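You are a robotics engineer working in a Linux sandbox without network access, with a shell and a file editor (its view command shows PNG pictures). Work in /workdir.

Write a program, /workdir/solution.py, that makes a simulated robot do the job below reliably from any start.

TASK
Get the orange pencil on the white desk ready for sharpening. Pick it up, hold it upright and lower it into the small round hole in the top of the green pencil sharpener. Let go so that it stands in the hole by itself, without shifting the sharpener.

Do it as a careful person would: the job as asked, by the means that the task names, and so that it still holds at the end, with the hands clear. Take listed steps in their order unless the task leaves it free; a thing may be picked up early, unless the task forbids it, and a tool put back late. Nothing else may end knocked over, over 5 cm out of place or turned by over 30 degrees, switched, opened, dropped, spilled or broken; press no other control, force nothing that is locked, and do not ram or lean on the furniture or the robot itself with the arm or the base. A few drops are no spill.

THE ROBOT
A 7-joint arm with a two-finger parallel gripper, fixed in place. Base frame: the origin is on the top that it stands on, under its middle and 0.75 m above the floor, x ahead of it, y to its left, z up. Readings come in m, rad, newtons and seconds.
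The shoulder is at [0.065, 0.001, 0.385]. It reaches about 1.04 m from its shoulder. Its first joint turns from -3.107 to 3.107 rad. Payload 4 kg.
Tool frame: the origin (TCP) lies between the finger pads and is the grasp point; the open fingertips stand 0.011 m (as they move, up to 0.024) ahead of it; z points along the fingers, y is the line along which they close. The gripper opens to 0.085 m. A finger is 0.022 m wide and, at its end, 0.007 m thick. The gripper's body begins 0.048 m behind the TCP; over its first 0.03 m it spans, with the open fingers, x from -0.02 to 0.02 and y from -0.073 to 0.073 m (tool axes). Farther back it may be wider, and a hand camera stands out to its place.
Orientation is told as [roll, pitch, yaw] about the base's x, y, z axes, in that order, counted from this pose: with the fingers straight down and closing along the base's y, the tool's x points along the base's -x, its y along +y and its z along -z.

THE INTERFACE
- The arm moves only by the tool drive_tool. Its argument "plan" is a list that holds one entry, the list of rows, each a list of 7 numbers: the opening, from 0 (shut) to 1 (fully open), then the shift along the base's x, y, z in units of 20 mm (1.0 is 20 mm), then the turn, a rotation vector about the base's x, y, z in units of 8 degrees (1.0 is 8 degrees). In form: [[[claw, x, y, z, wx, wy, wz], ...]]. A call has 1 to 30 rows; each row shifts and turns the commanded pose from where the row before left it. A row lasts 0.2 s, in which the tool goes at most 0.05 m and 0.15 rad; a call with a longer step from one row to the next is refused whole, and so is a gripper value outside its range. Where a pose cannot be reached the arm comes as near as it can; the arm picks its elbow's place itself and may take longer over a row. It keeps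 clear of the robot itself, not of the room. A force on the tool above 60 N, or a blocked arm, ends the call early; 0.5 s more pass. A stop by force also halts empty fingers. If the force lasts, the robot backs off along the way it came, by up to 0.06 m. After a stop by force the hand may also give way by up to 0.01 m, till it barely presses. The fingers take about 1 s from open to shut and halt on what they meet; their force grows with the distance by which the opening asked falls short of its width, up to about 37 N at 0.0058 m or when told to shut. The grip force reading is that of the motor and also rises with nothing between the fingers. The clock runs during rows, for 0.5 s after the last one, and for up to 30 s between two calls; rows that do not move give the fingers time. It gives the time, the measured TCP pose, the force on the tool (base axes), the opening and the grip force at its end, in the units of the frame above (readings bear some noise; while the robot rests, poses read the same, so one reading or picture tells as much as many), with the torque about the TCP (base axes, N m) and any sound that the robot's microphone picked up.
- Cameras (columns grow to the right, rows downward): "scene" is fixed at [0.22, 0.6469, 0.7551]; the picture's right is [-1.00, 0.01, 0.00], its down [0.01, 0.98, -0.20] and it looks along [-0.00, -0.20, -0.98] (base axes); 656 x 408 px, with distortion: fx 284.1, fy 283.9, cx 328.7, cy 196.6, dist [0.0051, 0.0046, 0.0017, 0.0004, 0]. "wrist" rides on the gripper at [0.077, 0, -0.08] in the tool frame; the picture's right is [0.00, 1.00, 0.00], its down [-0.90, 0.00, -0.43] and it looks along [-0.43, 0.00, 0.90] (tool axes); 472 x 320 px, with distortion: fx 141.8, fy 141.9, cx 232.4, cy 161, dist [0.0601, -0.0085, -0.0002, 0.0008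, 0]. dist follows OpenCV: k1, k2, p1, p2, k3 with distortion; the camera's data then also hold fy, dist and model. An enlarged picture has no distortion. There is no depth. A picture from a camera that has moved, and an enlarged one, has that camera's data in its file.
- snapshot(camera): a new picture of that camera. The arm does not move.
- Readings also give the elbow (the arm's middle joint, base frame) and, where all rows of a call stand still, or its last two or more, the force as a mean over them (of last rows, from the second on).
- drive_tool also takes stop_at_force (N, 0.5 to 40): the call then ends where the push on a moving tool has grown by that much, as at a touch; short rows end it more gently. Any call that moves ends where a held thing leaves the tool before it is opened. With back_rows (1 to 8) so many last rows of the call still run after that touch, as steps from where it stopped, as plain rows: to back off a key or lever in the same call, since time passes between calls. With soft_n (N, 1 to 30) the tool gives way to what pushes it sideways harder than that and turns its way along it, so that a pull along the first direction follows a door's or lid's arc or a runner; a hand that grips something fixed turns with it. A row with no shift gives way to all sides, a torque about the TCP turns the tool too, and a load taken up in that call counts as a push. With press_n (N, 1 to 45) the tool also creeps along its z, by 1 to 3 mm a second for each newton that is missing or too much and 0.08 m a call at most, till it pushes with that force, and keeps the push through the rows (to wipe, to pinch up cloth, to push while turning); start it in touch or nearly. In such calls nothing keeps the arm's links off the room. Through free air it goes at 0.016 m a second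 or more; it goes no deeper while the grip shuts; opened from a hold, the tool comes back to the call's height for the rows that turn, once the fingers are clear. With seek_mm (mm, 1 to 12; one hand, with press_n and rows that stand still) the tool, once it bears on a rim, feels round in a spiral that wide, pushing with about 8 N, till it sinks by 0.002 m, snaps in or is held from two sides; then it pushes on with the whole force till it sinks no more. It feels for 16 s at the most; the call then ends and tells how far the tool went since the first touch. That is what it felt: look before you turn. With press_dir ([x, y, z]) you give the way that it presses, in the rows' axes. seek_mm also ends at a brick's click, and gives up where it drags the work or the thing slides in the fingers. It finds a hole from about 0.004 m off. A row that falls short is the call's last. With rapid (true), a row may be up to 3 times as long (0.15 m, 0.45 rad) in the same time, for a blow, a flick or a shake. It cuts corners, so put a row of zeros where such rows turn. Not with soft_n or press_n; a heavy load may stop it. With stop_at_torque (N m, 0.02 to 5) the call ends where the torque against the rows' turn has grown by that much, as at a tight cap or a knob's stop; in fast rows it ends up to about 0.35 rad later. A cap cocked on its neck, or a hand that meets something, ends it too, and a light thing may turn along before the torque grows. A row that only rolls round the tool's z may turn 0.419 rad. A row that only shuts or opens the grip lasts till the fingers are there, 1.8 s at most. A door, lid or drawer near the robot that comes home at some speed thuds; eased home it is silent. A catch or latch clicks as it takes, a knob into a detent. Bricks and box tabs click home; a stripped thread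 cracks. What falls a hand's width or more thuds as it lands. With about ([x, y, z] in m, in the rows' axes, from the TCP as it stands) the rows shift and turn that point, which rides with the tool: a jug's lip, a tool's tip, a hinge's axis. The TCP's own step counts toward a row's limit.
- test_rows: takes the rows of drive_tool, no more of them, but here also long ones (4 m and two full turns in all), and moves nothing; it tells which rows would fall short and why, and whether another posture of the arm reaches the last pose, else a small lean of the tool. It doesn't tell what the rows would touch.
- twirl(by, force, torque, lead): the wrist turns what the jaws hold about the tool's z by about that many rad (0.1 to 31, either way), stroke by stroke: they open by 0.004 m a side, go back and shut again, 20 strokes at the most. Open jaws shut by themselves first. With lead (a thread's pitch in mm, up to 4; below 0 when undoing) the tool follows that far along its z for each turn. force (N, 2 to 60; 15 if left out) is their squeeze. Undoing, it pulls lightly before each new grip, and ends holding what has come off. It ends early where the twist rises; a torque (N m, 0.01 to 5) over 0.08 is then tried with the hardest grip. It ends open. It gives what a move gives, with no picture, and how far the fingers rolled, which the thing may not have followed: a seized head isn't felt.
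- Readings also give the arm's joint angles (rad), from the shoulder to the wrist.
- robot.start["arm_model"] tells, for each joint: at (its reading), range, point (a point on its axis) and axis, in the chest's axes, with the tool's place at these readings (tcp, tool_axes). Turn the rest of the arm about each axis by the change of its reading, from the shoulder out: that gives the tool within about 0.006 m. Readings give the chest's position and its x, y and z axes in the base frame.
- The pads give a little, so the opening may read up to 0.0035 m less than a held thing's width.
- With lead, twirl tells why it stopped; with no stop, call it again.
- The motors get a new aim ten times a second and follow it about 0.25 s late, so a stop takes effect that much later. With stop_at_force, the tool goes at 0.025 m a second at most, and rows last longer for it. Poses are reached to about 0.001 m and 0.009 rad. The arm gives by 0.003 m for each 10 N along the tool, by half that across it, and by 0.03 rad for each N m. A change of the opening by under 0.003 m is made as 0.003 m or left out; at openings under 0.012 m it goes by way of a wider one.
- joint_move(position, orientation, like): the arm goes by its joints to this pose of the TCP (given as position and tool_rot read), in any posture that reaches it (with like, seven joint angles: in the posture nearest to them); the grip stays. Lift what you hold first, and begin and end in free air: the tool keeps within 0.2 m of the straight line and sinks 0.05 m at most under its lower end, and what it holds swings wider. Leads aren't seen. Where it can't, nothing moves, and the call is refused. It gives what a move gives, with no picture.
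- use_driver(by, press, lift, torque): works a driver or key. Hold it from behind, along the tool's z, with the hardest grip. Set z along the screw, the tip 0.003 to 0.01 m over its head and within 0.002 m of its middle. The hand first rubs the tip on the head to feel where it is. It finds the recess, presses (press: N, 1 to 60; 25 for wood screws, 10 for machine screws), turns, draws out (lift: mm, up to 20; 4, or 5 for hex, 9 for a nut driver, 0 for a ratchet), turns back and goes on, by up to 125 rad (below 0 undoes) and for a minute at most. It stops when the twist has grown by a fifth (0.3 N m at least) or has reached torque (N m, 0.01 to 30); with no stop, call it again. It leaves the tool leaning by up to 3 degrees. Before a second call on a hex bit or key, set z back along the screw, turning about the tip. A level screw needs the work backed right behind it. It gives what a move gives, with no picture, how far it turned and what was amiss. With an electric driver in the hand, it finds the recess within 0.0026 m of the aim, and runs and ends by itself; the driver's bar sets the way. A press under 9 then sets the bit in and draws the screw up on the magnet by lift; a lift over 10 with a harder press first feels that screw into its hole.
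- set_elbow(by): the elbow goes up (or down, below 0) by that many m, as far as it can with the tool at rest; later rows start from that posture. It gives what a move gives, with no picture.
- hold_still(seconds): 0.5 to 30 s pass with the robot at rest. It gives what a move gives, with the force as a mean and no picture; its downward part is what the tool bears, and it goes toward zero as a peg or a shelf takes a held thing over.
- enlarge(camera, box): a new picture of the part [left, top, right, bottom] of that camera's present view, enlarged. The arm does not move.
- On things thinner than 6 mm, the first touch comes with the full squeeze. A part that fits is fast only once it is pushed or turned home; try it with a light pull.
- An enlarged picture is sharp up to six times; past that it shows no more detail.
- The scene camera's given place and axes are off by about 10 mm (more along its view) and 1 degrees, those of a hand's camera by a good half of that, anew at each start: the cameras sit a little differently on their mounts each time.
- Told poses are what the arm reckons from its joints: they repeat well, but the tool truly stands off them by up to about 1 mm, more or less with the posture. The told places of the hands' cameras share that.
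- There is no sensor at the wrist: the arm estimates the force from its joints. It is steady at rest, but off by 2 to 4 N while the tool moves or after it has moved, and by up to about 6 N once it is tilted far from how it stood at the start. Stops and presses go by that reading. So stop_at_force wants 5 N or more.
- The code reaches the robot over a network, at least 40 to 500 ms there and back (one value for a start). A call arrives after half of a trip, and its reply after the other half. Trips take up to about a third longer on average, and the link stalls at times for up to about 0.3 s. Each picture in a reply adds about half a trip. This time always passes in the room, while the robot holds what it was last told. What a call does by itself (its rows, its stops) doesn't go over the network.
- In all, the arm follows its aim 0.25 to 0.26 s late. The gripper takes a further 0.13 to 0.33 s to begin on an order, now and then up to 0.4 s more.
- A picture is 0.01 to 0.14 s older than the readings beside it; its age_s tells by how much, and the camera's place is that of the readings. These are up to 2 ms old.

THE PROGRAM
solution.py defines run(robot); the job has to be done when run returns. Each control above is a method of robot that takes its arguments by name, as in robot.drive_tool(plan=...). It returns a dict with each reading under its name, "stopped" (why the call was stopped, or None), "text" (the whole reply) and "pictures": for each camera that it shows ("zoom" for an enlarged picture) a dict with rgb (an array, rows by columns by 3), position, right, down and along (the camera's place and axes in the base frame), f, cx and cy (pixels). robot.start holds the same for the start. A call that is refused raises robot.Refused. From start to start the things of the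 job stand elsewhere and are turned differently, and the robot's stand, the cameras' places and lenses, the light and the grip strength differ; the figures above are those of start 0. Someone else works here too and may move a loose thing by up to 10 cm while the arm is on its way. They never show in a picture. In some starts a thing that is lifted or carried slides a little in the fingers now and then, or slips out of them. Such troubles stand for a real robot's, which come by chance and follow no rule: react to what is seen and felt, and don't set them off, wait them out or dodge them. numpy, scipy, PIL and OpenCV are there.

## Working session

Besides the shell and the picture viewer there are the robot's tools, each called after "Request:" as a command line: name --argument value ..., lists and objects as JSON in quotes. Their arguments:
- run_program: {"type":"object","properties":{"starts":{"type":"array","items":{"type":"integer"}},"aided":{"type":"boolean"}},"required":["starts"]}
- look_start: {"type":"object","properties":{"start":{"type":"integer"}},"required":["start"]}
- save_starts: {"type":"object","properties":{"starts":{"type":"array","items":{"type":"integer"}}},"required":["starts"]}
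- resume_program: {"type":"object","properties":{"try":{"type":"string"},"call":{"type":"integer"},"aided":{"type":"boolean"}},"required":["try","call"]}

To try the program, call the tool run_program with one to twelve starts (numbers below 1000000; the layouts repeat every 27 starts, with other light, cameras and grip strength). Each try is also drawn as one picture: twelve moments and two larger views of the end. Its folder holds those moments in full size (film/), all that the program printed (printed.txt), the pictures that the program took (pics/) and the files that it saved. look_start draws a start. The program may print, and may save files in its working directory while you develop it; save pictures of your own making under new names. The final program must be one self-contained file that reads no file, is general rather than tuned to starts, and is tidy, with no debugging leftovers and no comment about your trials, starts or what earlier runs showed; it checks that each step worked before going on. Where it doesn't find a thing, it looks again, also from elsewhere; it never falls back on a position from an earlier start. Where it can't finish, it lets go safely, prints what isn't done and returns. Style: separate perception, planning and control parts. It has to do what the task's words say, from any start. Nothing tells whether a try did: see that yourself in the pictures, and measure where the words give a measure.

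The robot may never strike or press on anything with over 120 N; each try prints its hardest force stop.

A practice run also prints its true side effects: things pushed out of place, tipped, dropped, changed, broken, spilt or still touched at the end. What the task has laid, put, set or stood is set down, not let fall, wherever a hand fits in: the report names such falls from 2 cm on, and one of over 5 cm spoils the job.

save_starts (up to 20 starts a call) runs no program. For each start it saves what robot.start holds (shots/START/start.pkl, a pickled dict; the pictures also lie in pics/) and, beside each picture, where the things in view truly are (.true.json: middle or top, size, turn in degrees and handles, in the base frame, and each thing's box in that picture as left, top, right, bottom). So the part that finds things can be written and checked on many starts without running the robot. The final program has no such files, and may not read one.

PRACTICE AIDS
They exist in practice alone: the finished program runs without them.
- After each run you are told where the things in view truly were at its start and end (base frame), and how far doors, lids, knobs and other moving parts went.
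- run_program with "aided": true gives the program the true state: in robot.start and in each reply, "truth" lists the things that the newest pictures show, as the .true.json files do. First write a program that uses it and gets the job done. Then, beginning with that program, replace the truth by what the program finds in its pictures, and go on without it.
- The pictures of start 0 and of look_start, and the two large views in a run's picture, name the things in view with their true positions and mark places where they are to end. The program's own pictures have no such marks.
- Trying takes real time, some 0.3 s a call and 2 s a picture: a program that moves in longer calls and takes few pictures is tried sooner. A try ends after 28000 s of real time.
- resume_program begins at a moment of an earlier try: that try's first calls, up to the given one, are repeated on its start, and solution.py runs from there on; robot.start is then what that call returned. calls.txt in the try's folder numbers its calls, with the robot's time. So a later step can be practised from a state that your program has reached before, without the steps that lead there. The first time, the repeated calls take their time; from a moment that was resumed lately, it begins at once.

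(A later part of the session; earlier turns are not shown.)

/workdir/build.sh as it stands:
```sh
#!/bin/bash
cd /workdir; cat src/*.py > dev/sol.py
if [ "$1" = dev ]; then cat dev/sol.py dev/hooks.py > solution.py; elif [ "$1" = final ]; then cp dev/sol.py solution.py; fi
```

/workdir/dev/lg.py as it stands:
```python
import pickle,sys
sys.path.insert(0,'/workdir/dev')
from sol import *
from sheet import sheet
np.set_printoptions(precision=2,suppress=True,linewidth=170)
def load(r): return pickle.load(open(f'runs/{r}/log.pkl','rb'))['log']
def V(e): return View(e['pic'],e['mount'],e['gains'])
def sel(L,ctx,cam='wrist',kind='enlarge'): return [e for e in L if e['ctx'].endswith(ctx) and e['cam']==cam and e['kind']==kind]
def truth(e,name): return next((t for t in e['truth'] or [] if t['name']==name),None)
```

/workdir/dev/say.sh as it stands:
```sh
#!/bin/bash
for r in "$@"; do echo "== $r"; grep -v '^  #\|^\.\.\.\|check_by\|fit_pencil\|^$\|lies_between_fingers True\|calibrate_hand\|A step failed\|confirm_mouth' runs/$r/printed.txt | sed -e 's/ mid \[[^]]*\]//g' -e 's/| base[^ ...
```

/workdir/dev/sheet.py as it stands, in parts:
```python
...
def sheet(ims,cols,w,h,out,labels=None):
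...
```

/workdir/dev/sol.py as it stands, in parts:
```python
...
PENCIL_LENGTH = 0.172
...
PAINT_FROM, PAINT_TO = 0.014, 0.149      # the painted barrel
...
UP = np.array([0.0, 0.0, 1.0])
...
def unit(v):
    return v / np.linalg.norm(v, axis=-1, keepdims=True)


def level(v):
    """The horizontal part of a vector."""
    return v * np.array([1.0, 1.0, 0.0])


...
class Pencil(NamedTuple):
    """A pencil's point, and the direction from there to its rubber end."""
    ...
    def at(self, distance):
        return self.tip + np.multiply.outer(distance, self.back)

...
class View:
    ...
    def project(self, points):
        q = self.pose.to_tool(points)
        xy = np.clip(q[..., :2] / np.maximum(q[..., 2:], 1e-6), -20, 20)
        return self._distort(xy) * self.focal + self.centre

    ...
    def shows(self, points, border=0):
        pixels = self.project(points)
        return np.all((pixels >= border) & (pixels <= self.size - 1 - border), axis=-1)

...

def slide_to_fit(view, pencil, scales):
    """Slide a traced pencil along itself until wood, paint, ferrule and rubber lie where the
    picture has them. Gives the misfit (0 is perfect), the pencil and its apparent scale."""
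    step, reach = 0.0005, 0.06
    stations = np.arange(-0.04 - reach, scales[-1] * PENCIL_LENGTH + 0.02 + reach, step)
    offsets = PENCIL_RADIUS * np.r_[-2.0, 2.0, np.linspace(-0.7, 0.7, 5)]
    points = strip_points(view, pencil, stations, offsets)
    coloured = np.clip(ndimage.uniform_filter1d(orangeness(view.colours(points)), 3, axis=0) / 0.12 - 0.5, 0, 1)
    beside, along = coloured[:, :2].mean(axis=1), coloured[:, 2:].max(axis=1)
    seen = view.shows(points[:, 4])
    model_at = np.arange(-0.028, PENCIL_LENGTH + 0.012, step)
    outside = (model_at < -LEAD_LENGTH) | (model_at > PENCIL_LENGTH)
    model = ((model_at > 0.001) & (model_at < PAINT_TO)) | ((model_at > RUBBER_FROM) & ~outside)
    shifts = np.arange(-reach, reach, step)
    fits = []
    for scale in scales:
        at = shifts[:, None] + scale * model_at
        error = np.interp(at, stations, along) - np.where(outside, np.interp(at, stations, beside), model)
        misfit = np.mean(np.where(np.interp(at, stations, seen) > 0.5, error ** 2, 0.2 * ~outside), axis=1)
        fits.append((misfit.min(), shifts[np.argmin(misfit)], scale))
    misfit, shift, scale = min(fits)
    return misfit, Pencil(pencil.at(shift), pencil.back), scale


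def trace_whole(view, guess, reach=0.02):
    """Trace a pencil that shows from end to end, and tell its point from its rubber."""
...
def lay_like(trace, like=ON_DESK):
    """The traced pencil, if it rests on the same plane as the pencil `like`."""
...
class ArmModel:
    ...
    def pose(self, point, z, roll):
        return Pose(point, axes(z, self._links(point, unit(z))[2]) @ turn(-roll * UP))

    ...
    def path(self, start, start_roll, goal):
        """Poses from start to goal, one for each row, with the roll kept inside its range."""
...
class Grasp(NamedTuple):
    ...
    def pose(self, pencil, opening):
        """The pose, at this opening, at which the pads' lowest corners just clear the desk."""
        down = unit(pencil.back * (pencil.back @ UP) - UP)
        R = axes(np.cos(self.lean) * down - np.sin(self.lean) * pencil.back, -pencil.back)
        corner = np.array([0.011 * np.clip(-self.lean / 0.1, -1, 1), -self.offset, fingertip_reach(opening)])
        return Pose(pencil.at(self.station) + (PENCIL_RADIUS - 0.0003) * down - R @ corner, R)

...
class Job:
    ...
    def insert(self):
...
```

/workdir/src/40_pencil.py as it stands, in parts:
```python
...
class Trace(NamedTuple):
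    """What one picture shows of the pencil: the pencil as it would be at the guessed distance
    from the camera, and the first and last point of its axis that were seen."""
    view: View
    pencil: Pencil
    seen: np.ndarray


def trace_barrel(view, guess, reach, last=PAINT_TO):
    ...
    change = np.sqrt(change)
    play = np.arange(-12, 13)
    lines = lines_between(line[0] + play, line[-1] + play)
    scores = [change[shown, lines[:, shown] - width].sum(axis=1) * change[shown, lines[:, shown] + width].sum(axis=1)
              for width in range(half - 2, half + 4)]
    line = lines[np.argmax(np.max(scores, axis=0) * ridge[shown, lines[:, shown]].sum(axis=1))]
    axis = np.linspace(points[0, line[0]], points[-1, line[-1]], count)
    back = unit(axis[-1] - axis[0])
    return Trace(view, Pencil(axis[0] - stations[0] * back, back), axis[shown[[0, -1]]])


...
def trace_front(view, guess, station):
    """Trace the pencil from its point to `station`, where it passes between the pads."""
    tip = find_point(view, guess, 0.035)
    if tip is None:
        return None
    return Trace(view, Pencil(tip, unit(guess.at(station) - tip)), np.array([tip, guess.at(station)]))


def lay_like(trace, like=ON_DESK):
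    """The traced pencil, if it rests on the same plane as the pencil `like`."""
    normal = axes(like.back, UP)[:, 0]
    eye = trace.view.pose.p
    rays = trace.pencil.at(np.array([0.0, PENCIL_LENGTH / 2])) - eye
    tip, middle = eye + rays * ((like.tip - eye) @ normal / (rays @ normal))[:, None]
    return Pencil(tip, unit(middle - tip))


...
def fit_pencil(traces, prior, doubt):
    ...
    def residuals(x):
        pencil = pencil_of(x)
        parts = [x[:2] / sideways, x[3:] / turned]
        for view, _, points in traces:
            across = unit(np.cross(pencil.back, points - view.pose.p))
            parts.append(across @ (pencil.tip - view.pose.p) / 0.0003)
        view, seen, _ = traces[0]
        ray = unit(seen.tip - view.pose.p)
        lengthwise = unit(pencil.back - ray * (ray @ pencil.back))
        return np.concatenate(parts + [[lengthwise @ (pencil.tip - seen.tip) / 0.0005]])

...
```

View /workdir/runs/016_start111/film.png

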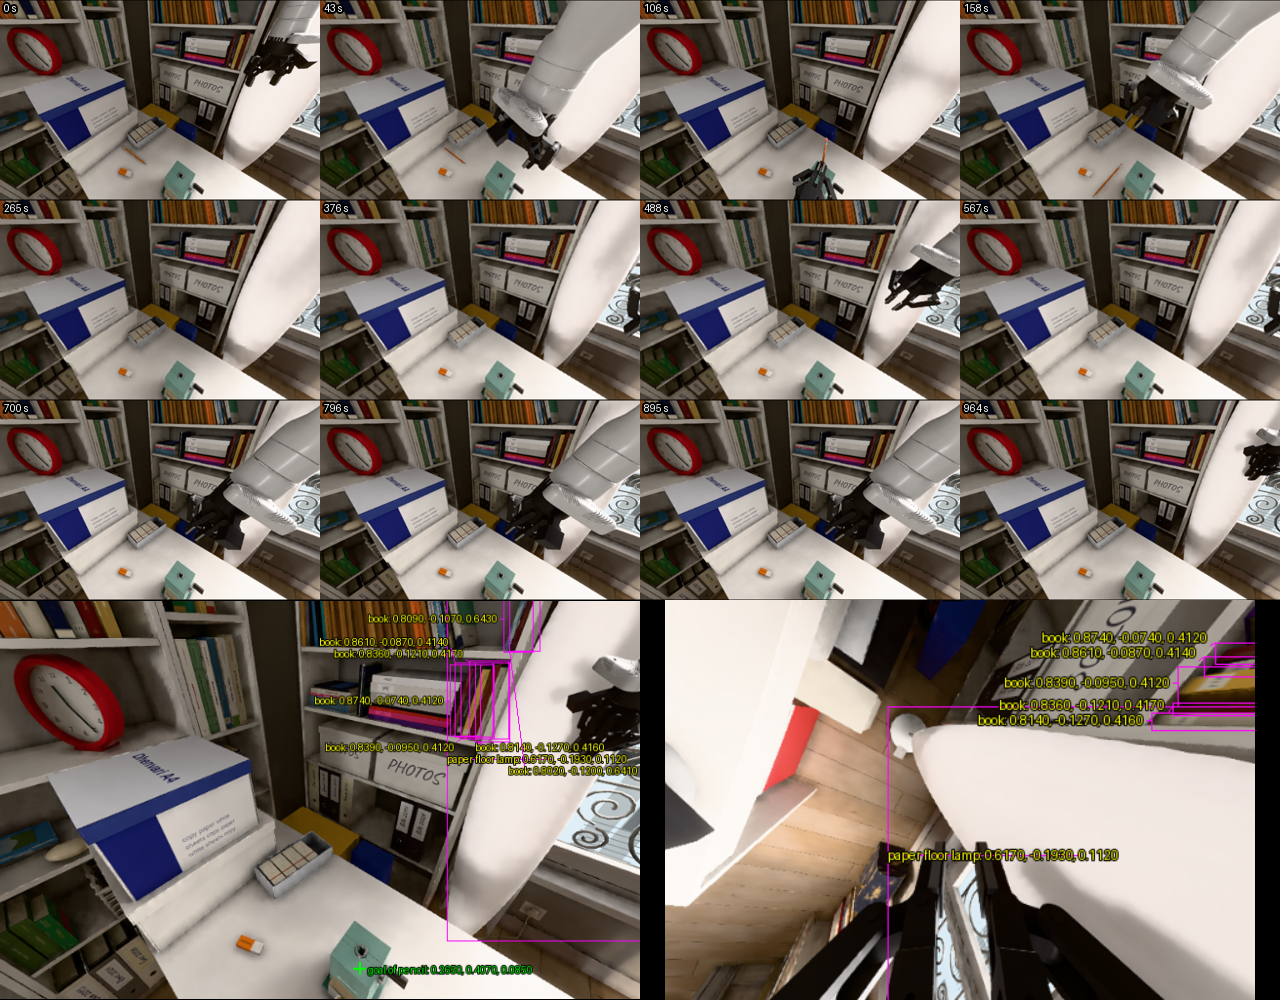

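```bash
cd /workdir && sed -n '38,106p' runs/016_start111/printed.txt | cut -c1-200 | sed -e 's/model \[[^]]*\]//' ; dev/say.sh 016_start102 | head -24; dev/say.sh 016_start104 016_start101
```

```text
  #67 ['pick'] rows 3 t 87.4 p [415.6 581.4  24.9] F [0.4, -0.1, -2.9] w 0.0284/0 q [1.0, 1.48, -0.06, 0.4, 0.04, 1.39, 2.98]   
  #68 ['pick'] rows 1 t 89.3 p [415.8 582.1  25.4] F [1.3, -0.2, -1.2] w 0.0072/42 q [1.0, 1.48, -0.06, 0.39, 0.04, 1.4, 2.98]   
  #71 ['pick'] rows 5 t 92.3 p [416.1 581.5  56.1] F [1.0, -1.5, -2.2] w 0.0072/42 q [1.0, 1.43, -0.07, 0.41, 0.05, 1.42, 2.98]   
* pick held tip [47.5  1.8 27.7] mid [-37.8  -0.9  17.2] back [-992.1  -30.9 -121.6] | base tip [381.9 544.2  34.4] mid [439.8 607.9  34.4] back [672.6 740.    0. ] | tip-mouth [118.5 138.  -90.8] 
* check_by_scene True
* plan_side az-45 103 scene az-45 110
  #74 ['line_up'] rows 9 t 96.4 p [316.6 521.5 186.5] F [-0.4, -1.5, -0.9] w 0.0072/43 q [1.3, 0.97, 0.12, 1.06, 0.17, 1.28, 2.52]   
  #75 ['line_up'] rows 9 t 99.0 p [278.1 467.  197.3] F [-1.7, 1.3, -0.5] w 0.0072/42 q [1.77, 1.11, 0.49, 1.2, 0.35, 1.39, 1.67]   
  #76 ['line_up'] rows -1 t 101.5 p [278.1 466.1 195.6] F [-0.8, 2.1, 0.8] w 0.0072/43 q [1.52, 1.07, -0.02, 1.19, 0.73, 1.53, 1.41]   
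  #77 ['line_up'] rows 8 t 103.9 p [244.9 417.4 206. ] F [1.9, 2.0, -0.4] w 0.0072/42 q [1.83, 1.29, 0.25, 1.26, 0.76, 1.71, 0.62]   
* check_by_wrist None
* check_by_scene None
  #82 ['back_off'] rows 9 t 109.0 p [244.9 417.8 317.4] F [-0.4, 1.9, -0.4] w 0.0072/42 q [1.84, 1.09, 0.28, 1.32, 0.81, 1.78, 0.74]   
  #83 ['find_sharpener_again'] rows -1 t 110.6 p [245.  417.6 316.5] F [1.2, 0.7, -0.7] w 0.0072/43 q [1.74, 1.07, 0.07, 1.32, 0.92, 1.88, 0.65]   
  #84 ['find_sharpener_again'] rows 10 t 113.5 p [249.2 402.9 359.2] F [0.6, 1.7, -1.3] w 0.0068/43 q [1.46, 0.49, -0.21, 1.66, 0.81, 1.4, 1.04]   
  #85 ['find_sharpener_again'] rows 10 t 116.4 p [254.  388.2 399.9] F [0.0, 2.3, -0.4] w 0.0068/42 q [0.89, 0.13, -0.24, 1.79, 0.05, 0.93, 1.52]   
* check_by_wrist [-0.3 -0.3 -0.1]
* TROUBLE in ['insert', 'line_up', 'confirm_mouth'] the hole did not show under the pencil
A step failed: the hole did not show under the pencil.
  #88 ['back_off'] rows 2 t 118.8 p [253.8 388.3 399.7] F [0.0, 2.2, -0.6] w 0.0068/42 q [0.9, 0.13, -0.24, 1.79, 0.05, 0.94, 1.52]   
* fit_pencil traces [60]
* measure_hold held tip [48.7  1.9 27.8] mid [-36.6  -0.9  17.4] back [-992.   -32.7 -121.5] | base tip [214.8 418.9 373.4] mid [288.4 375.5 382.9] back [ 856.2 -504.7  110. ] | tip-mouth [-48.7  12.7
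* check_by_scene True
* plan_side az-45 103 scene az-45 110
  #93 ['line_up'] rows 10 t 124.0 p [247.9 404.3 297.4] F [0.1, 0.9, -0.5] w 0.0068/42 q [1.51, 0.61, -0.17, 1.72, 0.85, 1.31, 0.95]   
  #94 ['line_up'] rows 9 t 126.7 p [243.4 417.4 205.6] F [-0.2, 0.6, 0.2] w 0.0068/42 q [1.75, 1.29, 0.1, 1.25, 0.86, 1.78, 0.55]   
* check_by_wrist None
* check_by_scene None
  #99 ['back_off'] rows 9 t 131.7 p [243.7 417.4 317. ] F [-0.7, 2.0, -0.1] w 0.0068/42 q [1.75, 1.07, 0.1, 1.32, 0.91, 1.86, 0.67]   
  #100 ['find_sharpener_again'] rows 10 t 134.6 p [248.4 403.2 357.8] F [-1.7, 1.6, -1.6] w 0.0068/42 q [1.5, 0.49, -0.14, 1.66, 0.79, 1.38, 1.06]   
  #101 ['find_sharpener_again'] rows 10 t 137.5 p [252.9 388.9 399. ] F [-0.8, 2.1, -1.0] w 0.0068/43 q [0.96, 0.12, -0.17, 1.8, 0.03, 0.93, 1.54]   
* check_by_wrist [-0.6 -0.1 -0.2]
* TROUBLE in ['insert', 'line_up', 'confirm_mouth'] the hole did not show under the pencil
A step failed: the hole did not show under the pencil.
  #104 ['back_off'] rows 2 t 140.0 p [252.8 388.9 398.8] F [-0.9, 1.8, -1.1] w 0.0068/42 q [0.96, 0.12, -0.17, 1.8, 0.04, 0.93, 1.54]   
  #105 ['lay_down'] rows 6 t 142.1 p [272.2 469.6 236.4] F [0.3, 0.7, -0.4] w 0.0068/42 q [1.03, 0.56, -0.12, 1.71, 0.02, 0.7, 1.36]   
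  #106 ['lay_down'] rows 6 t 144.2 p [292.2 550.4  74.6] F [0.7, 0.7, -2.4] w 0.0068/42 q [1.07, 1.03, -0.08, 1.32, -0.07, 0.75, 1.27]   
  #107 ['lay_down'] rows 18 t 148.7 p [292.4 550.4  27.6] F [2.0, 1.9, -0.8] w 0.0068/42 q [1.06, 1.11, -0.09, 1.31, -0.06, 0.68, 1.27]   
  #108 ['back_off'] rows 1 t 150.2 p [292.4 550.4  27.7] F [1.8, 1.9, -0.8] w 0.0200/0 q [1.06, 1.11, -0.09, 1.31, -0.06, 0.68, 1.27]   
  #109 ['back_off'] rows 8 t 152.7 p [293.  551.1 129.8] F [0.5, -0.8, -0.9] w 0.0200/0 q [1.06, 0.94, -0.1, 1.31, -0.04, 0.85, 1.24]   
* lay_down 
  #110 ['survey'] rows 9 t 155.4 p [199.1 415.3 369.4] F [1.1, 1.6, 0.3] w 0.0200/0 q [1.2, 0.07, -0.12, 2.02, 0.19, 0.59, 1.23]   
  #113 ['survey'] rows 4 t 158.2 p [276.9 436.5 395.7] F [-0.5, 1.8, 0.2] w 0.0200/0 q [1.03, 0.15, -0.09, 1.84, 0.03, 0.69, 1.54]   
  #116 ['survey'] rows 4 t 161.0 p [306.  361.1 370.1] F [0.5, 1.6, -1.9] w 0.0200/0 q [0.85, 0.07, -0.07, 2.03, -0.15, 0.59, 1.87]   
  #119 ['survey'] rows 4 t 163.9 p [228.3 340.  343.5] F [-0.3, 1.4, -1.4] w 0.0200/0 q [0.94, -0.03, -0.16, 2.23, -0.01, 0.47, 1.58]   
  #122 ['survey'] rows 3 t 166.5 p [252.  388.4 369.7] F [0.6, 1.3, -1.4] w 0.0200/0 q [0.95, 0.06, -0.17, 2.04, 0.02, 0.58, 1.54]   
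* check_by_wrist [-0.4  0.  -0.1]
* check_by_scene True
* find_pencil tip [254.2 589.7   3.7] mid [312.9 526.8   3.7] back [ 681.8 -731.5    0. ]
* plan_grasp st 0.070 lean 7 w 0.028 off 0.000 gap 0.0220
* plan_grasp st 0.070 lean 7 w 0.028 off 0.000 gap 0.0220
  #133 ['approach'] rows 9 t 178.8 p [294.3 544.9 124.6] F [0.7, 1.0, -1.5] w 0.0200/0 q [1.09, 0.94, -0.04, 1.33, -0.12, 0.83, 1.29]   
  #134 ['approach'] rows 1 t 180.4 p [293.8 544.5 125.4] F [0.2, 0.4, -1.7] w 0.0400/0 q [1.09, 0.94, -0.04, 1.33, -0.12, 0.83, 1.29]   
  #137 ['approach'] rows 1 t 183.0 p [293.8 544.4 125.3] F [0.3, 0.2, -1.7] w 0.0281/0 q [1.09, 0.94, -0.04, 1.33, -0.12, 0.83, 1.29]   
  #138 ['approach'] rows 4 t 184.8 p [296.4 545.   85.1] F [1.3, 1.7, 0.3] w 0.0281/0 q [1.08, 1.0, -0.04, 1.34, -0.11, 0.76, 1.29]   
  #139 ['approach'] rows 10 t 187.6 p [296.1 545.8  40.3] F [0.0, -0.3, -1.1] w 0.0281/0 q [1.07, 1.08, -0.05, 1.33, -0.1, 0.69, 1.3]   
* lies_between_fingers True
* approach tip [256.4 591.1   3.7] mid [314.6 527.7   3.7] back [ 676.1 -736.8    0. ]
  #142 ['pick'] rows 5 t 190.7 p [298.7 544.6  29.3] F [0.1, -0.5, 0.0] w 0.0281/0 q [1.07, 1.1, -0.05, 1.33, -0.1, 0.67, 1.3]   
  #143 ['pick'] rows 4 t 192.3 p [297.7 545.9  25. ] F [1.6, 0.1, -0.7] w 0.0281/0 q [1.07, 1.11, -0.05, 1.32, -0.1, 0.67, 1.3]   
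  #144 ['pick'] rows 1 t 194.0 p [297.8 545.8  25.1] F [0.9, 0.3, -1.2] w 0.0065/42 q [1.07, 1.11, -0.06, 1.33, -0.11, 0.65, 1.3]   
  #147 ['pick'] rows 5 t 197.1 p [297.7 545.8  56. ] F [0.0, -0.2, -1.7] w 0.0065/43 q [1.07, 1.05, -0.06, 1.34, -0.1, 0.7, 1.29]   
* pick held tip [56.2  0.8 28.7] mid [-29.1  -0.2  17.9] back [-992.   -11.1 -125.7] | base tip [258.4 590.2  34.6] mid [315.6 526.   34.6] back [ 665.5 -746.4    0. ] | tip-mouth [ -5.1 184.  -90.6] 
* check_by_scene True
* plan_side az-45 103 scene az-45 110
  #150 ['line_up'] rows 8 t 201.1 p [326.7 539.8 266.1] F [1.0, 1.8, -2.6] w 0.0000/35 q [1.09, 0.78, -0.02, 1.14, 0.01, 1.18, 1.28]  stopped in row 8: the held thing left the t
* TROUBLE in ['insert', 'line_up'] stopped in row 8: the held thing left the tool; the commanded pose is now the measured one
A step failed: stopped in row 8: the held thing left the tool; the commanded pose is now the measured one.
  #151 ['back_off'] rows 1 t 202.8 p [326.7 539.7 266. ] F [0.9, 1.9, -2.5] w 0.0200/0 q [1.09, 0.78, -0.02, 1.14, 0.01, 1.19, 1.28]   ['heard: thud, thud, thud']
== 016_start102
* calibrate mount [ 3.6 -8.2 -1.8  2.4  0.5  6.6] mouth [228.1 371.5 125.4]
* find_pencil tip [322.4 736.6   3.7] back [ 598.9 -800.9    0. ]
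* plan_grasp st 0.060 lean 0 w 0.085 off -0.035 gap 0.0028
* plan_grasp st 0.060 lean 0 w 0.085 off -0.035 gap 0.0028
* lies_between_fingers False
* plan_grasp st 0.060 lean 0 w 0.085 off -0.035 gap 0.0028
* plan_grasp st 0.100 lean 0 w 0.085 off -0.035 gap 0.0070
* plan_grasp st 0.090 lean 7 w 0.085 off -0.035 gap 0.0070
* plan_grasp st 0.100 lean 0 w 0.085 off -0.035 gap 0.0095
* TROUBLE in ['pick', 'approach'] the pencil does not stay in place
* find_pencil tip [273.6 782.3   3.7] back [ 604.9 -796.3   -0. ]
* plan_grasp st 0.100 lean 0 w 0.085 off -0.035 gap 0.0132
* plan_grasp st 0.100 lean 0 w 0.085 off -0.035 gap 0.0132
* plan_grasp st 0.100 lean 7 w 0.085 off -0.035 gap 0.0110
* plan_grasp st 0.100 lean 0 w 0.085 off -0.035 gap 0.0102
* plan_grasp st 0.090 lean 7 w 0.085 off -0.035 gap 0.0090
* plan_grasp st 0.100 lean 0 w 0.085 off -0.035 gap 0.0095
* TROUBLE in ['pick', 'approach'] the pencil does not stay in place
* find_pencil tip [273.8 782.5   3.7] back [ 605.  -796.3   -0. ]
* plan_grasp st 0.100 lean 0 w 0.085 off -0.035 gap 0.0110
* plan_grasp st 0.100 lean 0 w 0.085 off -0.035 gap 0.0110
* plan_grasp st 0.090 lean 0 w 0.085 off -0.035 gap 0.0110
* plan_grasp st 0.120 lean 0 w 0.085 off -0.035 gap 0.0112
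== 016_start104
* calibrate mount [ 2.8 -1.5 -2.5 -0.5 -9.1  4.5] mouth [229.8 300.5 125.3]
* find_pencil tip [348.1 434.5   3.7] back [712.7 701.5   0. ]
* plan_grasp st 0.060 lean 7 w 0.028 off 0.000 gap 0.0144
* plan_grasp st 0.060 lean 7 w 0.028 off 0.000 gap 0.0144
* approach tip [348.6 433.3   3.7] back [717.1 697.   -0. ]
* pick held tip [47.4  0.6 27.9] back [-992.5   -9.7 -121.7] | tip-mouth [119.8 134.8 -91.8] 
* plan_side az-45 111 scene az-45 45
* measure_hold held tip [48.2  1.  28. ] back [-992.4  -16.4 -121.8] | tip-mouth [  6.3 109.3 248.6] 
* plan_side az-45 111 scene az-45 45
* lay_down 
* find_pencil tip [400.1 426.3   3.7] back [-985.9  167.4    0. ]
* plan_grasp st 0.080 lean 15 w 0.028 off 0.000 gap 0.0318
* plan_grasp st 0.080 lean 15 w 0.028 off 0.000 gap 0.0318
* approach tip [402.  426.    3.7] back [-985.9  167.4    0. ]
* pick held tip [64.7 -1.  40.6] back [-966.8   12.4 -255.1] | tip-mouth [169.7 127.  -91.9] 
* plan_side az-45 121 scene az-45 45
* measure_hold held tip [64.1  0.9 40.3] back [-971.1  -11.4 -238.5] | tip-mouth [ 0.5  0.3 30.6] 
* measure_hold held tip [63.4  0.2 39.7] back [-971.3   -2.7 -237.9] | tip-mouth [-1.8 -0.1 12.2] 
* measure_hold held tip [63.8  0.5 39.6] back [-971.5   -6.3 -236.9] | tip-mouth [ 0.4  0.6 12.2] 
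* stands_in_hole True
The pencil stands in the sharpener.
SUMMARY ['the hole did not show under the pencil', 'the hole did not show under the pencil']
== 016_start101
* calibrate mount [ 5.9 -2.9  4.3 -1.  12.9  2.6] mouth [265.3 407.4 125.5]
* find_pencil tip [386.1 551.5   3.7] back [618.2 786.    0. ]
* plan_grasp st 0.060 lean 0 w 0.028 off 0.000 gap 0.0110
* plan_grasp st 0.060 lean 0 w 0.028 off 0.000 gap 0.0110
* approach tip [386.2 550.8   3.7] back [620.6 784.1   0. ]
* pick held tip [57.6  0.8 20.6] back [-999.9  -12.9    3. ] | tip-mouth [121.6 145.8 -92. ] 
* plan_side az-45 109 scene az-45 88
* measure_hold held tip [59.4  1.3 20.6] back [-999.8  -20.7    2.5] | tip-mouth [-59.   13.5 255.8] 
* plan_side az-45 109 scene az-45 88
* measure_hold held tip [58.6  1.  20.4] back [-998.2   -9.7   59.9] | tip-mouth [-1.  -1.  32.8] 
* measure_hold held tip [58.9  1.4 17.4] back [-996.2  -13.7   85.5] | tip-mouth [-2.1  1.7 11.7] 
* TROUBLE in ['insert', 'line_up', 'measure_hold'] the pencil's point does not show
* lay_down 
* find_pencil tip [257.  592.4   3.7] back [ 688.  -725.7    0. ]
* plan_grasp st 0.070 lean 7 w 0.028 off 0.000 gap 0.0220
* plan_grasp st 0.070 lean 7 w 0.028 off 0.000 gap 0.0220
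* approach tip [258.7 591.9   3.7] back [ 685.7 -727.9    0. ]
* pick held tip [56.5  1.2 28.9] back [-992.4  -18.2 -121.7] | tip-mouth [ -4.5 183.7 -90.8] 
* plan_side az-45 114 scene az-45 88
* measure_hold held tip [57.6  1.2 27.6] back [-998.   -13.7  -61.1] | tip-mouth [-1.   0.5 29.6] 
* measure_hold held tip [56.9  1.3 28. ] back [-998.2  -15.2  -58.1] | tip-mouth [-0.  -0.1 11.9] 
* stands_in_hole True
The pencil stands in the sharpener.
SUMMARY ['the hole did not show under the pencil', "the pencil's point does not show"]
```

```bash
cd /workdir && cat dev/sheet.py && cat > dev/h1.py <<'E'
import sys; sys.path.insert(0,'dev')
from lg import *
ims=[]
for r in sys.argv[1:]:
    L=load(r)
    es=[e for e in L if 'confirm_mouth' in e['ctx'] and 'again' not in e['ctx']]
    for e in es: print(r,e['n'],e['ctx'].split('confirm_mouth')[1],e['cam'],e['kind'])
E
python dev/h1.py 016_start111 016_start104 016_start101
```

```text
import pickle,sys,numpy as np,cv2
from PIL import Image
def sheet(ims,cols,w,h,out,labels=None):
    rows=(len(ims)+cols-1)//cols
    S=np.zeros((rows*h,cols*w,3),np.uint8)
    for i,im in enumerate(ims):
        s=min(w/im.shape[1],h/im.shape[0])
        r=cv2.resize(im,None,fx=s,fy=s,interpolation=cv2.INTER_CUBIC if s>1 else cv2.INTER_AREA)[:h,:w].copy()
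        if labels: cv2.putText(r,str(labels[i]),(4,20),0,0.7,(255,0,255),2)
        S[(i//cols)*h:(i//cols)*h+r.shape[0],(i%cols)*w:(i%cols)*w+r.shape[1]]=r
    Image.fromarray(S).save(out)
if __name__=='__main__':
    for k,rg in enumerate([range(0,9),range(9,18),range(18,27)]):
        ds=[pickle.load(open(f'shots/{i}/start.pkl','rb')) for i in rg]
        sheet([d['pictures']['scene']['rgb'] for d in ds],3,656,420,f'dev/scene{k}.png',list(rg))
        sheet([d['pictures']['wrist']['rgb'] for d in ds],3,500,340,f'dev/wrist{k}.png',list(rg))
        for i,d in zip(rg,ds):
            s=d['pictures']['scene'];w=d['pictures']['wrist']
            print(i,d['position'],d['tool_rot'],s['position'],s['f'],s['rgb'].shape,s['dist'],w['f'],w['rgb'].shape,np.round(w['position']-d['position'],4),w['along'],w['dist'],w['model'],d['chest position'])
016_start111 78 /check_by_wrist/find_ring wrist snapshot
016_start111 79 /check_by_wrist/find_ring wrist enlarge
016_start111 80 /check_by_scene/find_ring scene snapshot
016_start111 81 /check_by_scene/find_ring scene enlarge
016_start111 95 /check_by_wrist/find_ring wrist snapshot
016_start111 96 /check_by_wrist/find_ring wrist enlarge
016_start111 97 /check_by_scene/find_ring scene snapshot
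016_start111 98 /check_by_scene/find_ring scene enlarge
016_start104 78 /check_by_wrist/find_ring wrist snapshot
016_start104 79 /check_by_wrist/find_ring wrist enlarge
016_start104 80 /check_by_scene/find_ring scene snapshot
016_start104 81 /check_by_scene/find_ring scene enlarge
016_start104 94 /check_by_wrist/find_ring wrist snapshot
016_start104 95 /check_by_wrist/find_ring wrist enlarge
016_start104 96 /check_by_scene/find_ring scene snapshot
016_start104 97 /check_by_scene/find_ring scene enlarge
016_start104 98 /check_by_scene/find_ring scene enlarge
016_start104 169 /check_by_wrist/find_ring wrist snapshot
016_start104 170 /check_by_wrist/find_ring wrist enlarge
016_start104 171 /check_by_scene/find_ring scene snapshot
016_start104 172 /check_by_scene/find_ring scene enlarge
016_start101 77 /check_by_wrist/find_ring wrist snapshot
016_start101 78 /check_by_wrist/find_ring wrist enlarge
016_start101 79 /check_by_scene/find_ring scene snapshot
016_start101 80 /check_by_scene/find_ring scene enlarge
016_start101 95 /check_by_wrist/find_ring wrist snapshot
016_start101 96 /check_by_wrist/find_ring wrist enlarge
016_start101 97 /check_by_scene/find_ring scene snapshot
016_start101 98 /check_by_scene/find_ring scene enlarge
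016_start101 163 /check_by_wrist/find_ring wrist snapshot
016_start101 164 /check_by_wrist/find_ring wrist enlarge
016_start101 165 /check_by_scene/find_ring scene snapshot
016_start101 166 /check_by_scene/find_ring scene enlarge
```

```bash
cd /workdir && cat > dev/h1.py <<'E'
import sys; sys.path.insert(0,'dev')
from lg import *
ims=[];lab=[]
for a in sys.argv[1:]:
    r,ns=a.split(':'); L=load(r)
    for n in map(int,ns.split(',')):
        e=next(e for e in L if e['n']==n); ims.append(e['pic']['rgb']); lab.append(f"{r[-3:]} {n}")
sheet(ims,4,400,280,'dev/o.png',lab)
E
python dev/h1.py 016_start111:78,79,80,81 016_start104:78,79,80,81 016_start101:77,78,79,80
```

```text
(no output)
```

View /workdir/dev/o.png

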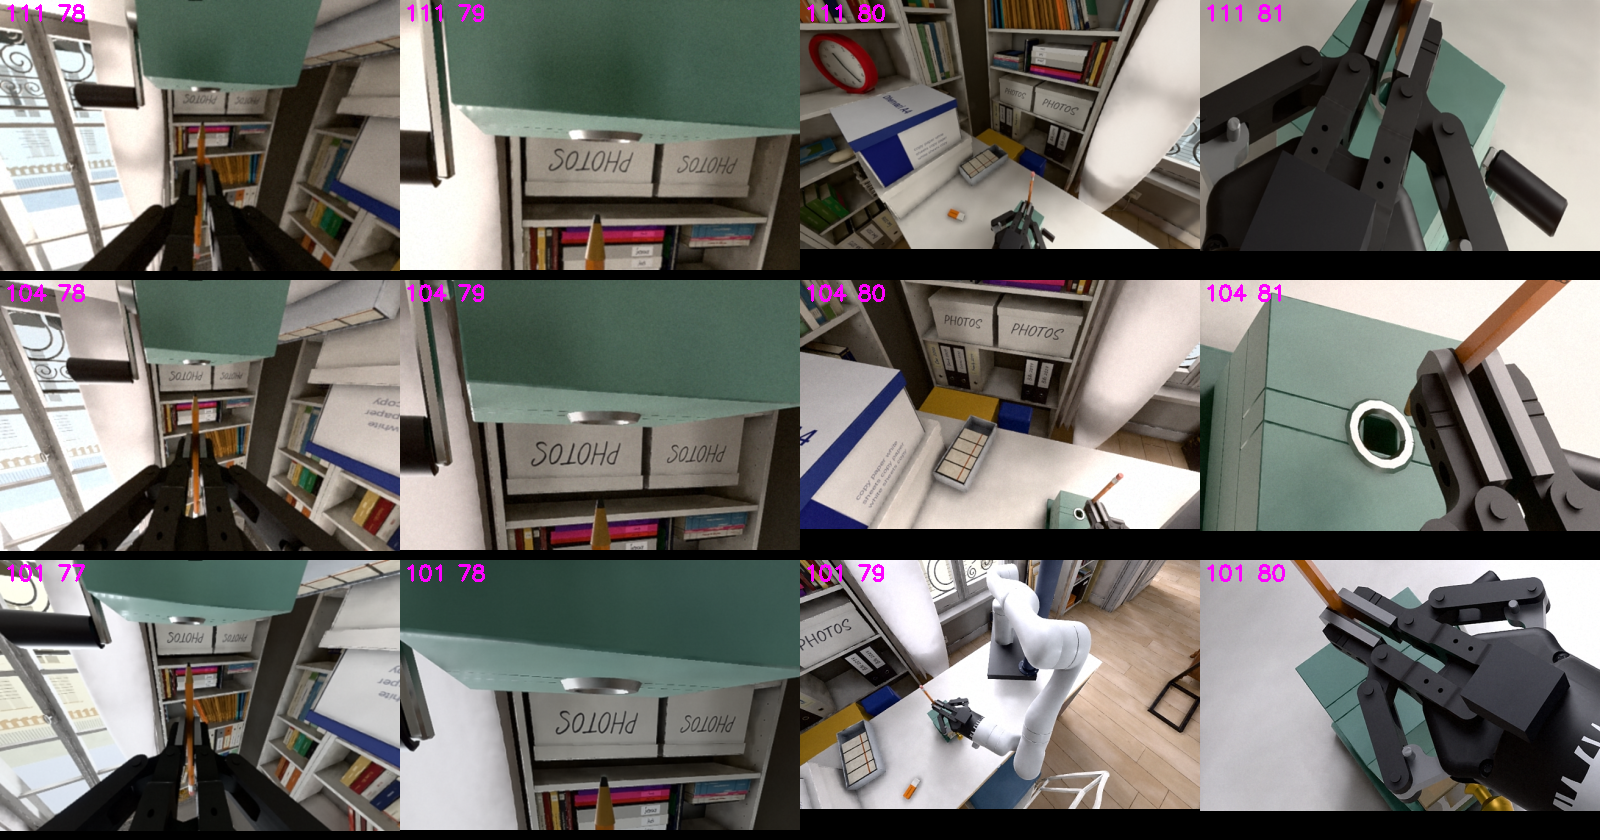

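```bash
cd /workdir && cat > dev/h2.py <<'E'
import sys; sys.path.insert(0,'dev')
from lg import *
L=load('016_start102')
for e in L:
    if 'approach' in e['ctx'] and e['n']<190: print(e['n'],e['ctx'].split('approach')[1],e['cam'],e['kind'],(1000*e['pose'][0]).round())
E
python dev/h2.py | head -70; dev/say.sh 016_start102 | tail -22
```

```text
59  wrist snapshot [331. 668. 111.]
60 /trace_pencil wrist enlarge [331. 668. 111.]
64 /lies_between_fingers/trace_point wrist snapshot [333. 668.  26.]
65 /lies_between_fingers/trace_point wrist enlarge [333. 668.  26.]
69  wrist snapshot [334. 667. 111.]
70 /trace_pencil wrist enlarge [334. 667. 111.]
71 /search_pencil wrist snapshot [334. 667. 111.]
72 /search_pencil/trace_pencil wrist enlarge [334. 667. 111.]
75  wrist snapshot [309. 681. 110.]
76 /trace_pencil wrist enlarge [309. 681. 110.]
79  wrist snapshot [291. 705. 113.]
80 /trace_pencil wrist enlarge [291. 705. 113.]
83  wrist snapshot [313. 676. 112.]
84 /trace_pencil wrist enlarge [313. 676. 112.]
113  wrist snapshot [308. 682. 111.]
114 /trace_pencil wrist enlarge [308. 682. 111.]
117  wrist snapshot [296. 698. 112.]
118 /trace_pencil wrist enlarge [296. 698. 112.]
121  wrist snapshot [310. 681. 111.]
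122 /trace_pencil wrist enlarge [310. 681. 111.]
125  wrist snapshot [292. 705. 112.]
126 /trace_pencil wrist enlarge [292. 705. 112.]
129  wrist snapshot [313. 676. 111.]
130 /trace_pencil wrist enlarge [313. 676. 111.]
159  wrist snapshot [308. 682. 110.]
160 /trace_pencil wrist enlarge [308. 682. 110.]
163  wrist snapshot [308. 684. 111.]
164 /trace_pencil wrist enlarge [308. 684. 111.]
167  wrist snapshot [313. 677. 111.]
168 /trace_pencil wrist enlarge [313. 677. 111.]
171  wrist snapshot [310. 681. 111.]
172 /trace_pencil wrist enlarge [310. 681. 111.]
175  wrist snapshot [303. 689. 112.]
176 /trace_pencil wrist enlarge [303. 689. 112.]
* TROUBLE in ['pick', 'approach'] the pencil does not stay in place
* find_pencil tip [273.6 782.3   3.7] back [ 605.  -796.3    0. ]
* plan_grasp st 0.100 lean 0 w 0.085 off -0.035 gap 0.0110
* plan_grasp st 0.100 lean 0 w 0.085 off -0.035 gap 0.0110
* plan_grasp st 0.090 lean 7 w 0.085 off -0.035 gap 0.0095
* plan_grasp st 0.100 lean 0 w 0.085 off -0.035 gap 0.0090
* plan_grasp st 0.090 lean 7 w 0.085 off -0.035 gap 0.0095
* plan_grasp st 0.090 lean 0 w 0.085 off -0.035 gap 0.0090
* TROUBLE in ['pick', 'approach'] the pencil does not stay in place
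* find_pencil tip [273.6 782.3   3.7] back [ 605.  -796.3   -0. ]
* plan_grasp st 0.090 lean 7 w 0.085 off -0.035 gap 0.0070
* plan_grasp st 0.090 lean 7 w 0.085 off -0.035 gap 0.0070
* plan_grasp st 0.080 lean 7 w 0.085 off -0.035 gap 0.0040
* plan_grasp st 0.090 lean 7 w 0.085 off -0.035 gap 0.0070
* approach tip [275.4 782.4   3.7] back [ 602.4 -798.2   -0. ]
* pick held tip [73.9 -1.2 31.6] back [-992.5   13.9 -121.7] | tip-mouth [ 21.5 385.9 -91.2] 
* plan_side az-45 111 scene az-45 -6
* measure_hold held tip [73.8 -0.9 30.4] back [-993.2   11.3 -116.1] | tip-mouth [-0.4 -0.8 31.6] 
* measure_hold held tip [73.2 -0.9 30.5] back [-993.1   10.5 -116.5] | tip-mouth [-0.4  0.8 11.5] 
* stands_in_hole True
The pencil stands in the sharpener.
SUMMARY ['the pencil does not stay in place', 'the pencil does not stay in place', 'the pencil does not stay in place', 'the pencil does not stay in place', 'the pencil does not stay in place', 'the pencil does not stay 
```

```bash
cd /workdir && cat > dev/h2.py <<'E'
import sys; sys.path.insert(0,'dev')
from lg import *
L=load('016_start102')
true=Pencil(np.array([.2754,.7824,.0037]),unit(np.array([.6024,-.7982,0])))
guess=true; ims=[];lab=[]
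for e in L:
    if e['ctx'].endswith('approach/trace_pencil') and 75<e['n']<260:
        v=V(e); t=trace_whole(v,guess,.02)
        if t is None: print(e['n'],None); continue
        p=lay_like(t,guess); 
        print(e['n'],1000*(p.tip-true.tip),1000*(p.at(.172)-true.at(.172)), 'raw tip',1000*(t.pencil.tip-true.tip), 1000*p.back)
        if len(ims)<4:
            im=e['pic']['rgb'].copy()
            for q in v.project(p.at(np.array([0,.172]))): cv2.circle(im,tuple(q.round().astype(int)),3,(0,255,0),1)
            ims.append(im); lab.append(e['n'])
sheet(ims,2,700,480,'dev/o.png',lab)
E
python dev/h2.py
```

```text
76 [-5.52  7.74  0.  ] [-5.74  7.58  0.  ] raw tip [-6.4   4.15 16.92] [ 601.13 -799.15    0.  ]
80 [ 4.1  -5.05  0.  ] [ 3.88 -5.21  0.  ] raw tip [ 4.1  -5.05  0.04] [ 601.13 -799.15    0.  ]
84 [-2.63  4.29  0.  ] [-3.06  3.97 -0.  ] raw tip [-3.21  1.64 12.26] [ 599.86 -800.1    -0.  ]
114 [-6.23  9.1  -0.  ] [-6.66  8.77  0.  ] raw tip [-7.31  5.06 18.46] [ 599.86 -800.1     0.  ]
118 [ 0.48 -0.26  0.  ] [ 0.26 -0.43  0.  ] raw tip [-0.37 -1.12  7.62] [ 601.13 -799.15    0.  ]
122 [-5.17  8.02  0.  ] [-5.61  7.69  0.  ] raw tip [-6.05  4.44 16.97] [ 599.86 -800.1     0.  ]
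126 [ 3.96 -5.15  0.  ] [ 3.53 -5.48  0.  ] raw tip [ 3.96 -5.15  0.01] [ 599.87 -800.1     0.  ]
130 [-2.66  4.27  0.  ] [-2.88  4.11  0.  ] raw tip [-3.25  1.61 12.23] [ 601.13 -799.15    0.  ]
160 [ 5.15 -6.13  0.  ] [ 4.94 -6.29  0.  ] raw tip [ 5.37 -5.89 -1.8 ] [ 601.13 -799.15    0.  ]
164 [-7.16 10.27  0.  ] [-7.38 10.1   0.  ] raw tip [-8.2   6.07 19.97] [ 601.13 -799.15    0.  ]
168 [ 1.08 -1.06  0.  ] [ 0.86 -1.22  0.  ] raw tip [ 0.73 -2.09  5.45] [ 601.13 -799.15    0.  ]
172 [-5.33  7.89  0.  ] [-5.77  7.56  0.  ] raw tip [-6.18  4.25 16.94] [ 599.86 -800.1     0.  ]
176 [-0. -0.  0.] [-0. -0.  0.] raw tip [-0.58 -1.19  7.55] [ 602.4 -798.2    0. ]
206 [-7.32 10.14  0.  ] [-7.54  9.98  0.  ] raw tip [-8.48  5.83 19.86] [ 601.13 -799.15    0.  ]
210 [0.03 0.02 0.  ] [-0.19 -0.14 -0.  ] raw tip [-0.86 -0.8   7.57] [ 601.13 -799.15   -0.  ]
214 [-5.33  7.89  0.  ] [-5.76  7.57  0.  ] raw tip [-6.3   4.35 16.95] [ 599.86 -800.1     0.  ]
218 [ 3.93 -5.18  0.  ] [ 3.71 -5.34 -0.  ] raw tip [ 3.93 -5.18  0.  ] [ 601.13 -799.15   -0.  ]
222 [-2.66  4.27  0.  ] [-2.88  4.1   0.  ] raw tip [-3.28  1.64 12.21] [ 601.13 -799.15    0.  ]
252 [ 3.93 -5.18  0.  ] [ 3.71 -5.34  0.  ] raw tip [ 3.93 -5.18  0.  ] [ 601.13 -799.15    0.  ]
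256 [-7.17 10.26  0.  ] [-7.39 10.1   0.  ] raw tip [-8.3   5.98 19.98] [ 601.13 -799.15    0.  ]
```

View /workdir/dev/o.png

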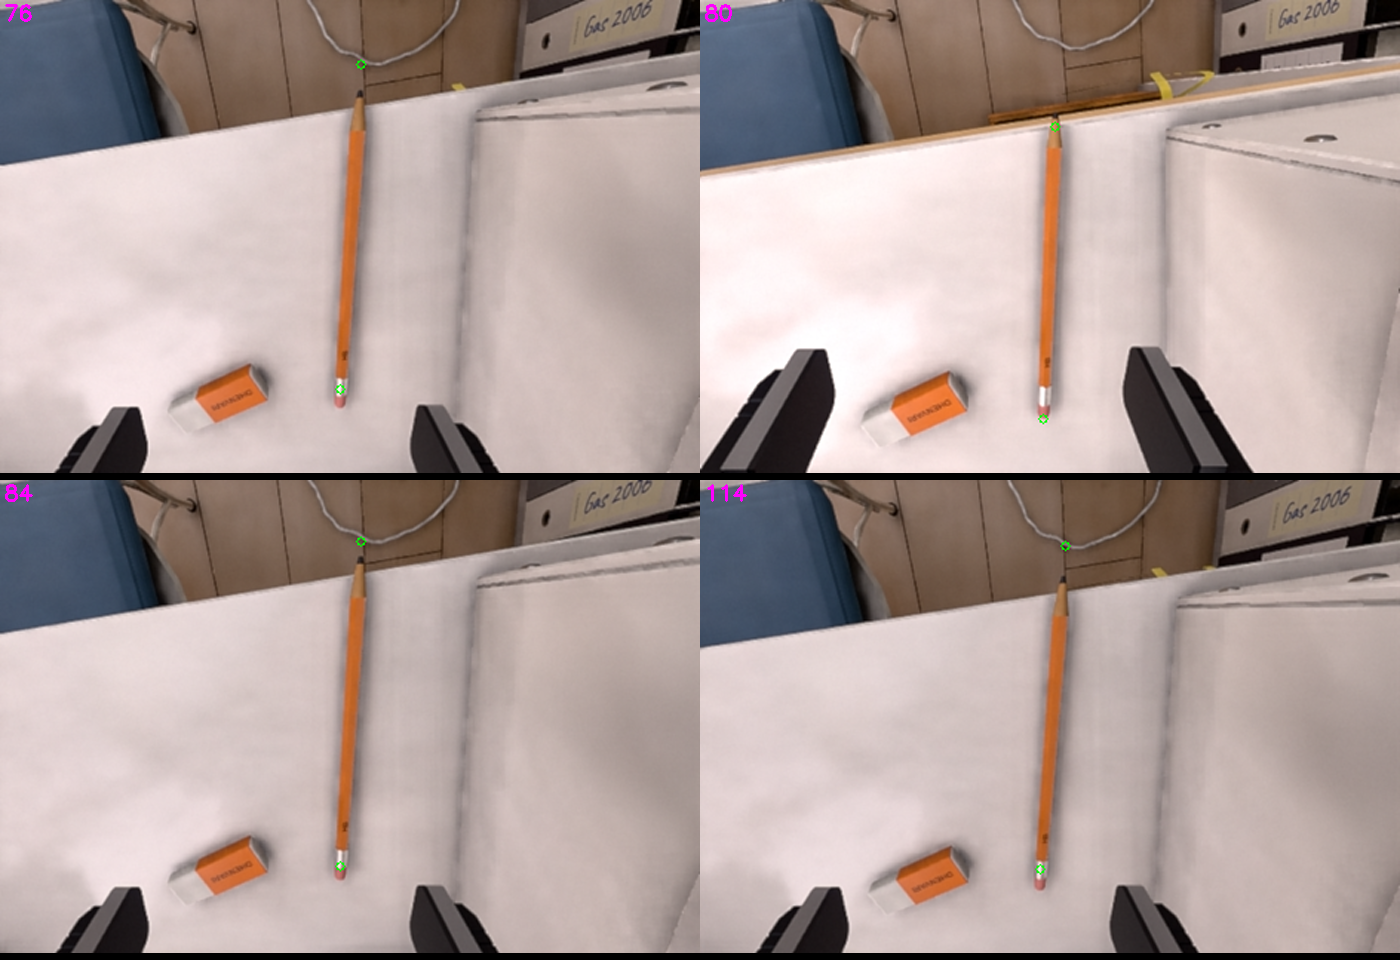

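```bash
cd /workdir && cat > dev/h3.py <<'E'
import sys,glob,re; sys.path.insert(0,'dev')
from lg import *
import sol, inspect
from multiprocessing import Pool
src=inspect.getsource(sol.slide_to_fit)
Ks=[0,.03,.06,.12]
fs=[]
for K in Ks:
    ns=dict(vars(sol)); exec(src.replace("fits.append((misfit.min(),",f"fits.append((misfit.min()+{K}*abs(scale-1),"),ns); fs.append(ns['slide_to_fit'])
def one(r):
    out=[]
    try: L=load(r)
    except Exception: return out
    for e in L:
        if not e['ctx'].endswith('trace_pencil') or e['kind']!='enlarge': continue
        t=truth(e,'pencil')
        if r=='016_start102':
            if not 75<e['n']<260 or e['cam']!='wrist': continue
            true=Pencil(np.array([.2794,.7772,.0037]),unit(np.array([.6012,-.799,0])))
        elif t is None or t['centre'][2]>.006: continue
        else:
            b=-np.array([np.cos(np.radians(t['yaw'])),np.sin(np.radians(t['yaw'])),0]); true=Pencil(level(np.array(t['centre']))+.0037*UP-b*.086,b)
        v=V(e); row=[]
        if not v.shows(true.middle): continue
        for f in fs:
            sol.slide_to_fit=f
            tr=sol.trace_whole(v,true,.02)
            row.append(np.nan if tr is None else 1000*(lay_like(tr).tip-true.tip)@true.back)
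        out.append((r,e['n'],e['cam'],row))
    return out
runs=[p.split('/')[-1] for p in sorted(glob.glob('runs/01[235]_*'))]+['016_start102']
with Pool(4) as P: R=sum(P.map(one,runs),[])
for cam in('wrist','scene'):
    A=np.array([r[3] for r in R if r[2]==cam and r[0]!='016_start102']); print(cam,len(A),'nan',np.isnan(A).sum(0),'med',np.nanmedian(A,0),'sd',np.nanstd(A,0),'max',np.nanmax(abs(A),0))
print(np.array([r[3] for r in R if r[0]=='016_start102']).T.round())
E
time python dev/h3.py
```

```text
wrist 129 nan [10 10 10 10] med [-2.19 -2.12 -2.12 -2.06] sd [1.3  1.3  1.31 1.3 ] max [5.02 5.02 5.02 5.02]
scene 51 nan [7 7 7 7] med [-0.5  -0.5  -0.24 -0.24] sd [14.28 14.25 14.25 14.25] max [29.28 29.28 29.28 29.28]
[[-16.   0. -12.  -8. -18.  -6. -16.   0. -12.  -8.  -5. -19.  -5. -16.  -6.  -7. -19.  -6. -18.  -0. -12.  -7.  -0. -18.]
 [  1.   0. -12.  -8.   1.  -6.   1.   0. -12.  -8.   1. -19.  -5. -16.  -6.  -7.   1.  -6.   1.  -0. -12.  -7.  -0. -18.]
 [  1.   0. -12.  -8.   1.  -6.   1.   0. -12.  -8.   1.   1.  -5.   1.  -6.  -7.   1.   1.   1.  -0. -12.  -7.  -0.   1.]
 [  1.   0.  -0.  -8.   1.   0.   1.   0. -12.  -8.   1.  -1.  -5.  -0.  -6.  -7.   1.   1.   1.  -0. -12.  -7.  -0.   1.]]
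real	0m52.906s
user	1m32.752s
sys	0m1.296s
```

```bash
cd /workdir && python - <<'E'
p='src/40_pencil.py'; s=open(p).read()
s=s.replace('''    from the camera, and the first and last point of its axis that were seen."""
    view: View
    pencil: Pencil
    seen: np.ndarray
''','''    from the camera, the first and last point of its axis that were seen, and how far from its
    point lies the mark that fixes it lengthwise."""
    view: View
    pencil: Pencil
    seen: np.ndarray
    mark: float
''')
s=s.replace("axis[shown[[0, -1]]])","axis[shown[[0, -1]]], PAINT_TO)")
s=s.replace("np.array([tip, guess.at(station)]))","np.array([tip, guess.at(station)]), 0.0)")
s=s.replace('''    rays = trace.pencil.at(np.array([0.0, PENCIL_LENGTH / 2])) - eye
    tip, middle = eye + rays * ((like.tip - eye) @ normal / (rays @ normal))[:, None]
    return Pencil(tip, unit(middle - tip))
''','''    rays = trace.pencil.at(np.array([0.0, PENCIL_LENGTH / 2, trace.mark])) - eye
    tip, middle, mark = eye + rays * ((like.tip - eye) @ normal / (rays @ normal))[:, None]
    back = unit(middle - tip)
    return Pencil(mark - trace.mark * back, back)
''')
s=s.replace('''        for view, _, points in traces:
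            across = unit(np.cross(pencil.back, points - view.pose.p))
            parts.append(across @ (pencil.tip - view.pose.p) / 0.0003)
        view, seen, _ = traces[0]
''','''        for view, _, points, _ in traces:
            across = unit(np.cross(pencil.back, points - view.pose.p))
            parts.append(across @ (pencil.tip - view.pose.p) / 0.0003)
        view, seen = traces[0].view, traces[0].pencil
''')
open(p,'w').write(s)
E
./build.sh dev; sed -i 's/Ks=\[0,.03,.06,.12\]/Ks=[0,.06]/' dev/h3.py; python dev/h3.py
```

```text
wrist 129 nan [10 10] med [1.44 1.44] sd [1.44 1.43] max [5.1 5.1]
scene 51 nan [7 7] med [2.46 2.24] sd [13.22 13.24] max [29.18 29.18]
[[-1.  0. -1. -5. -1. -0. -1. -0. -1. -5. -1. -1. -1. -1. -1. -4. -1. -1. -1. -0. -1. -4. -0. -2.]
 [ 0.  0. -1. -5.  0. -0.  0. -0. -1. -5.  0. -0. -1.  0. -1. -4.  0. -0.  0. -0. -1. -4. -0. -0.]]
```

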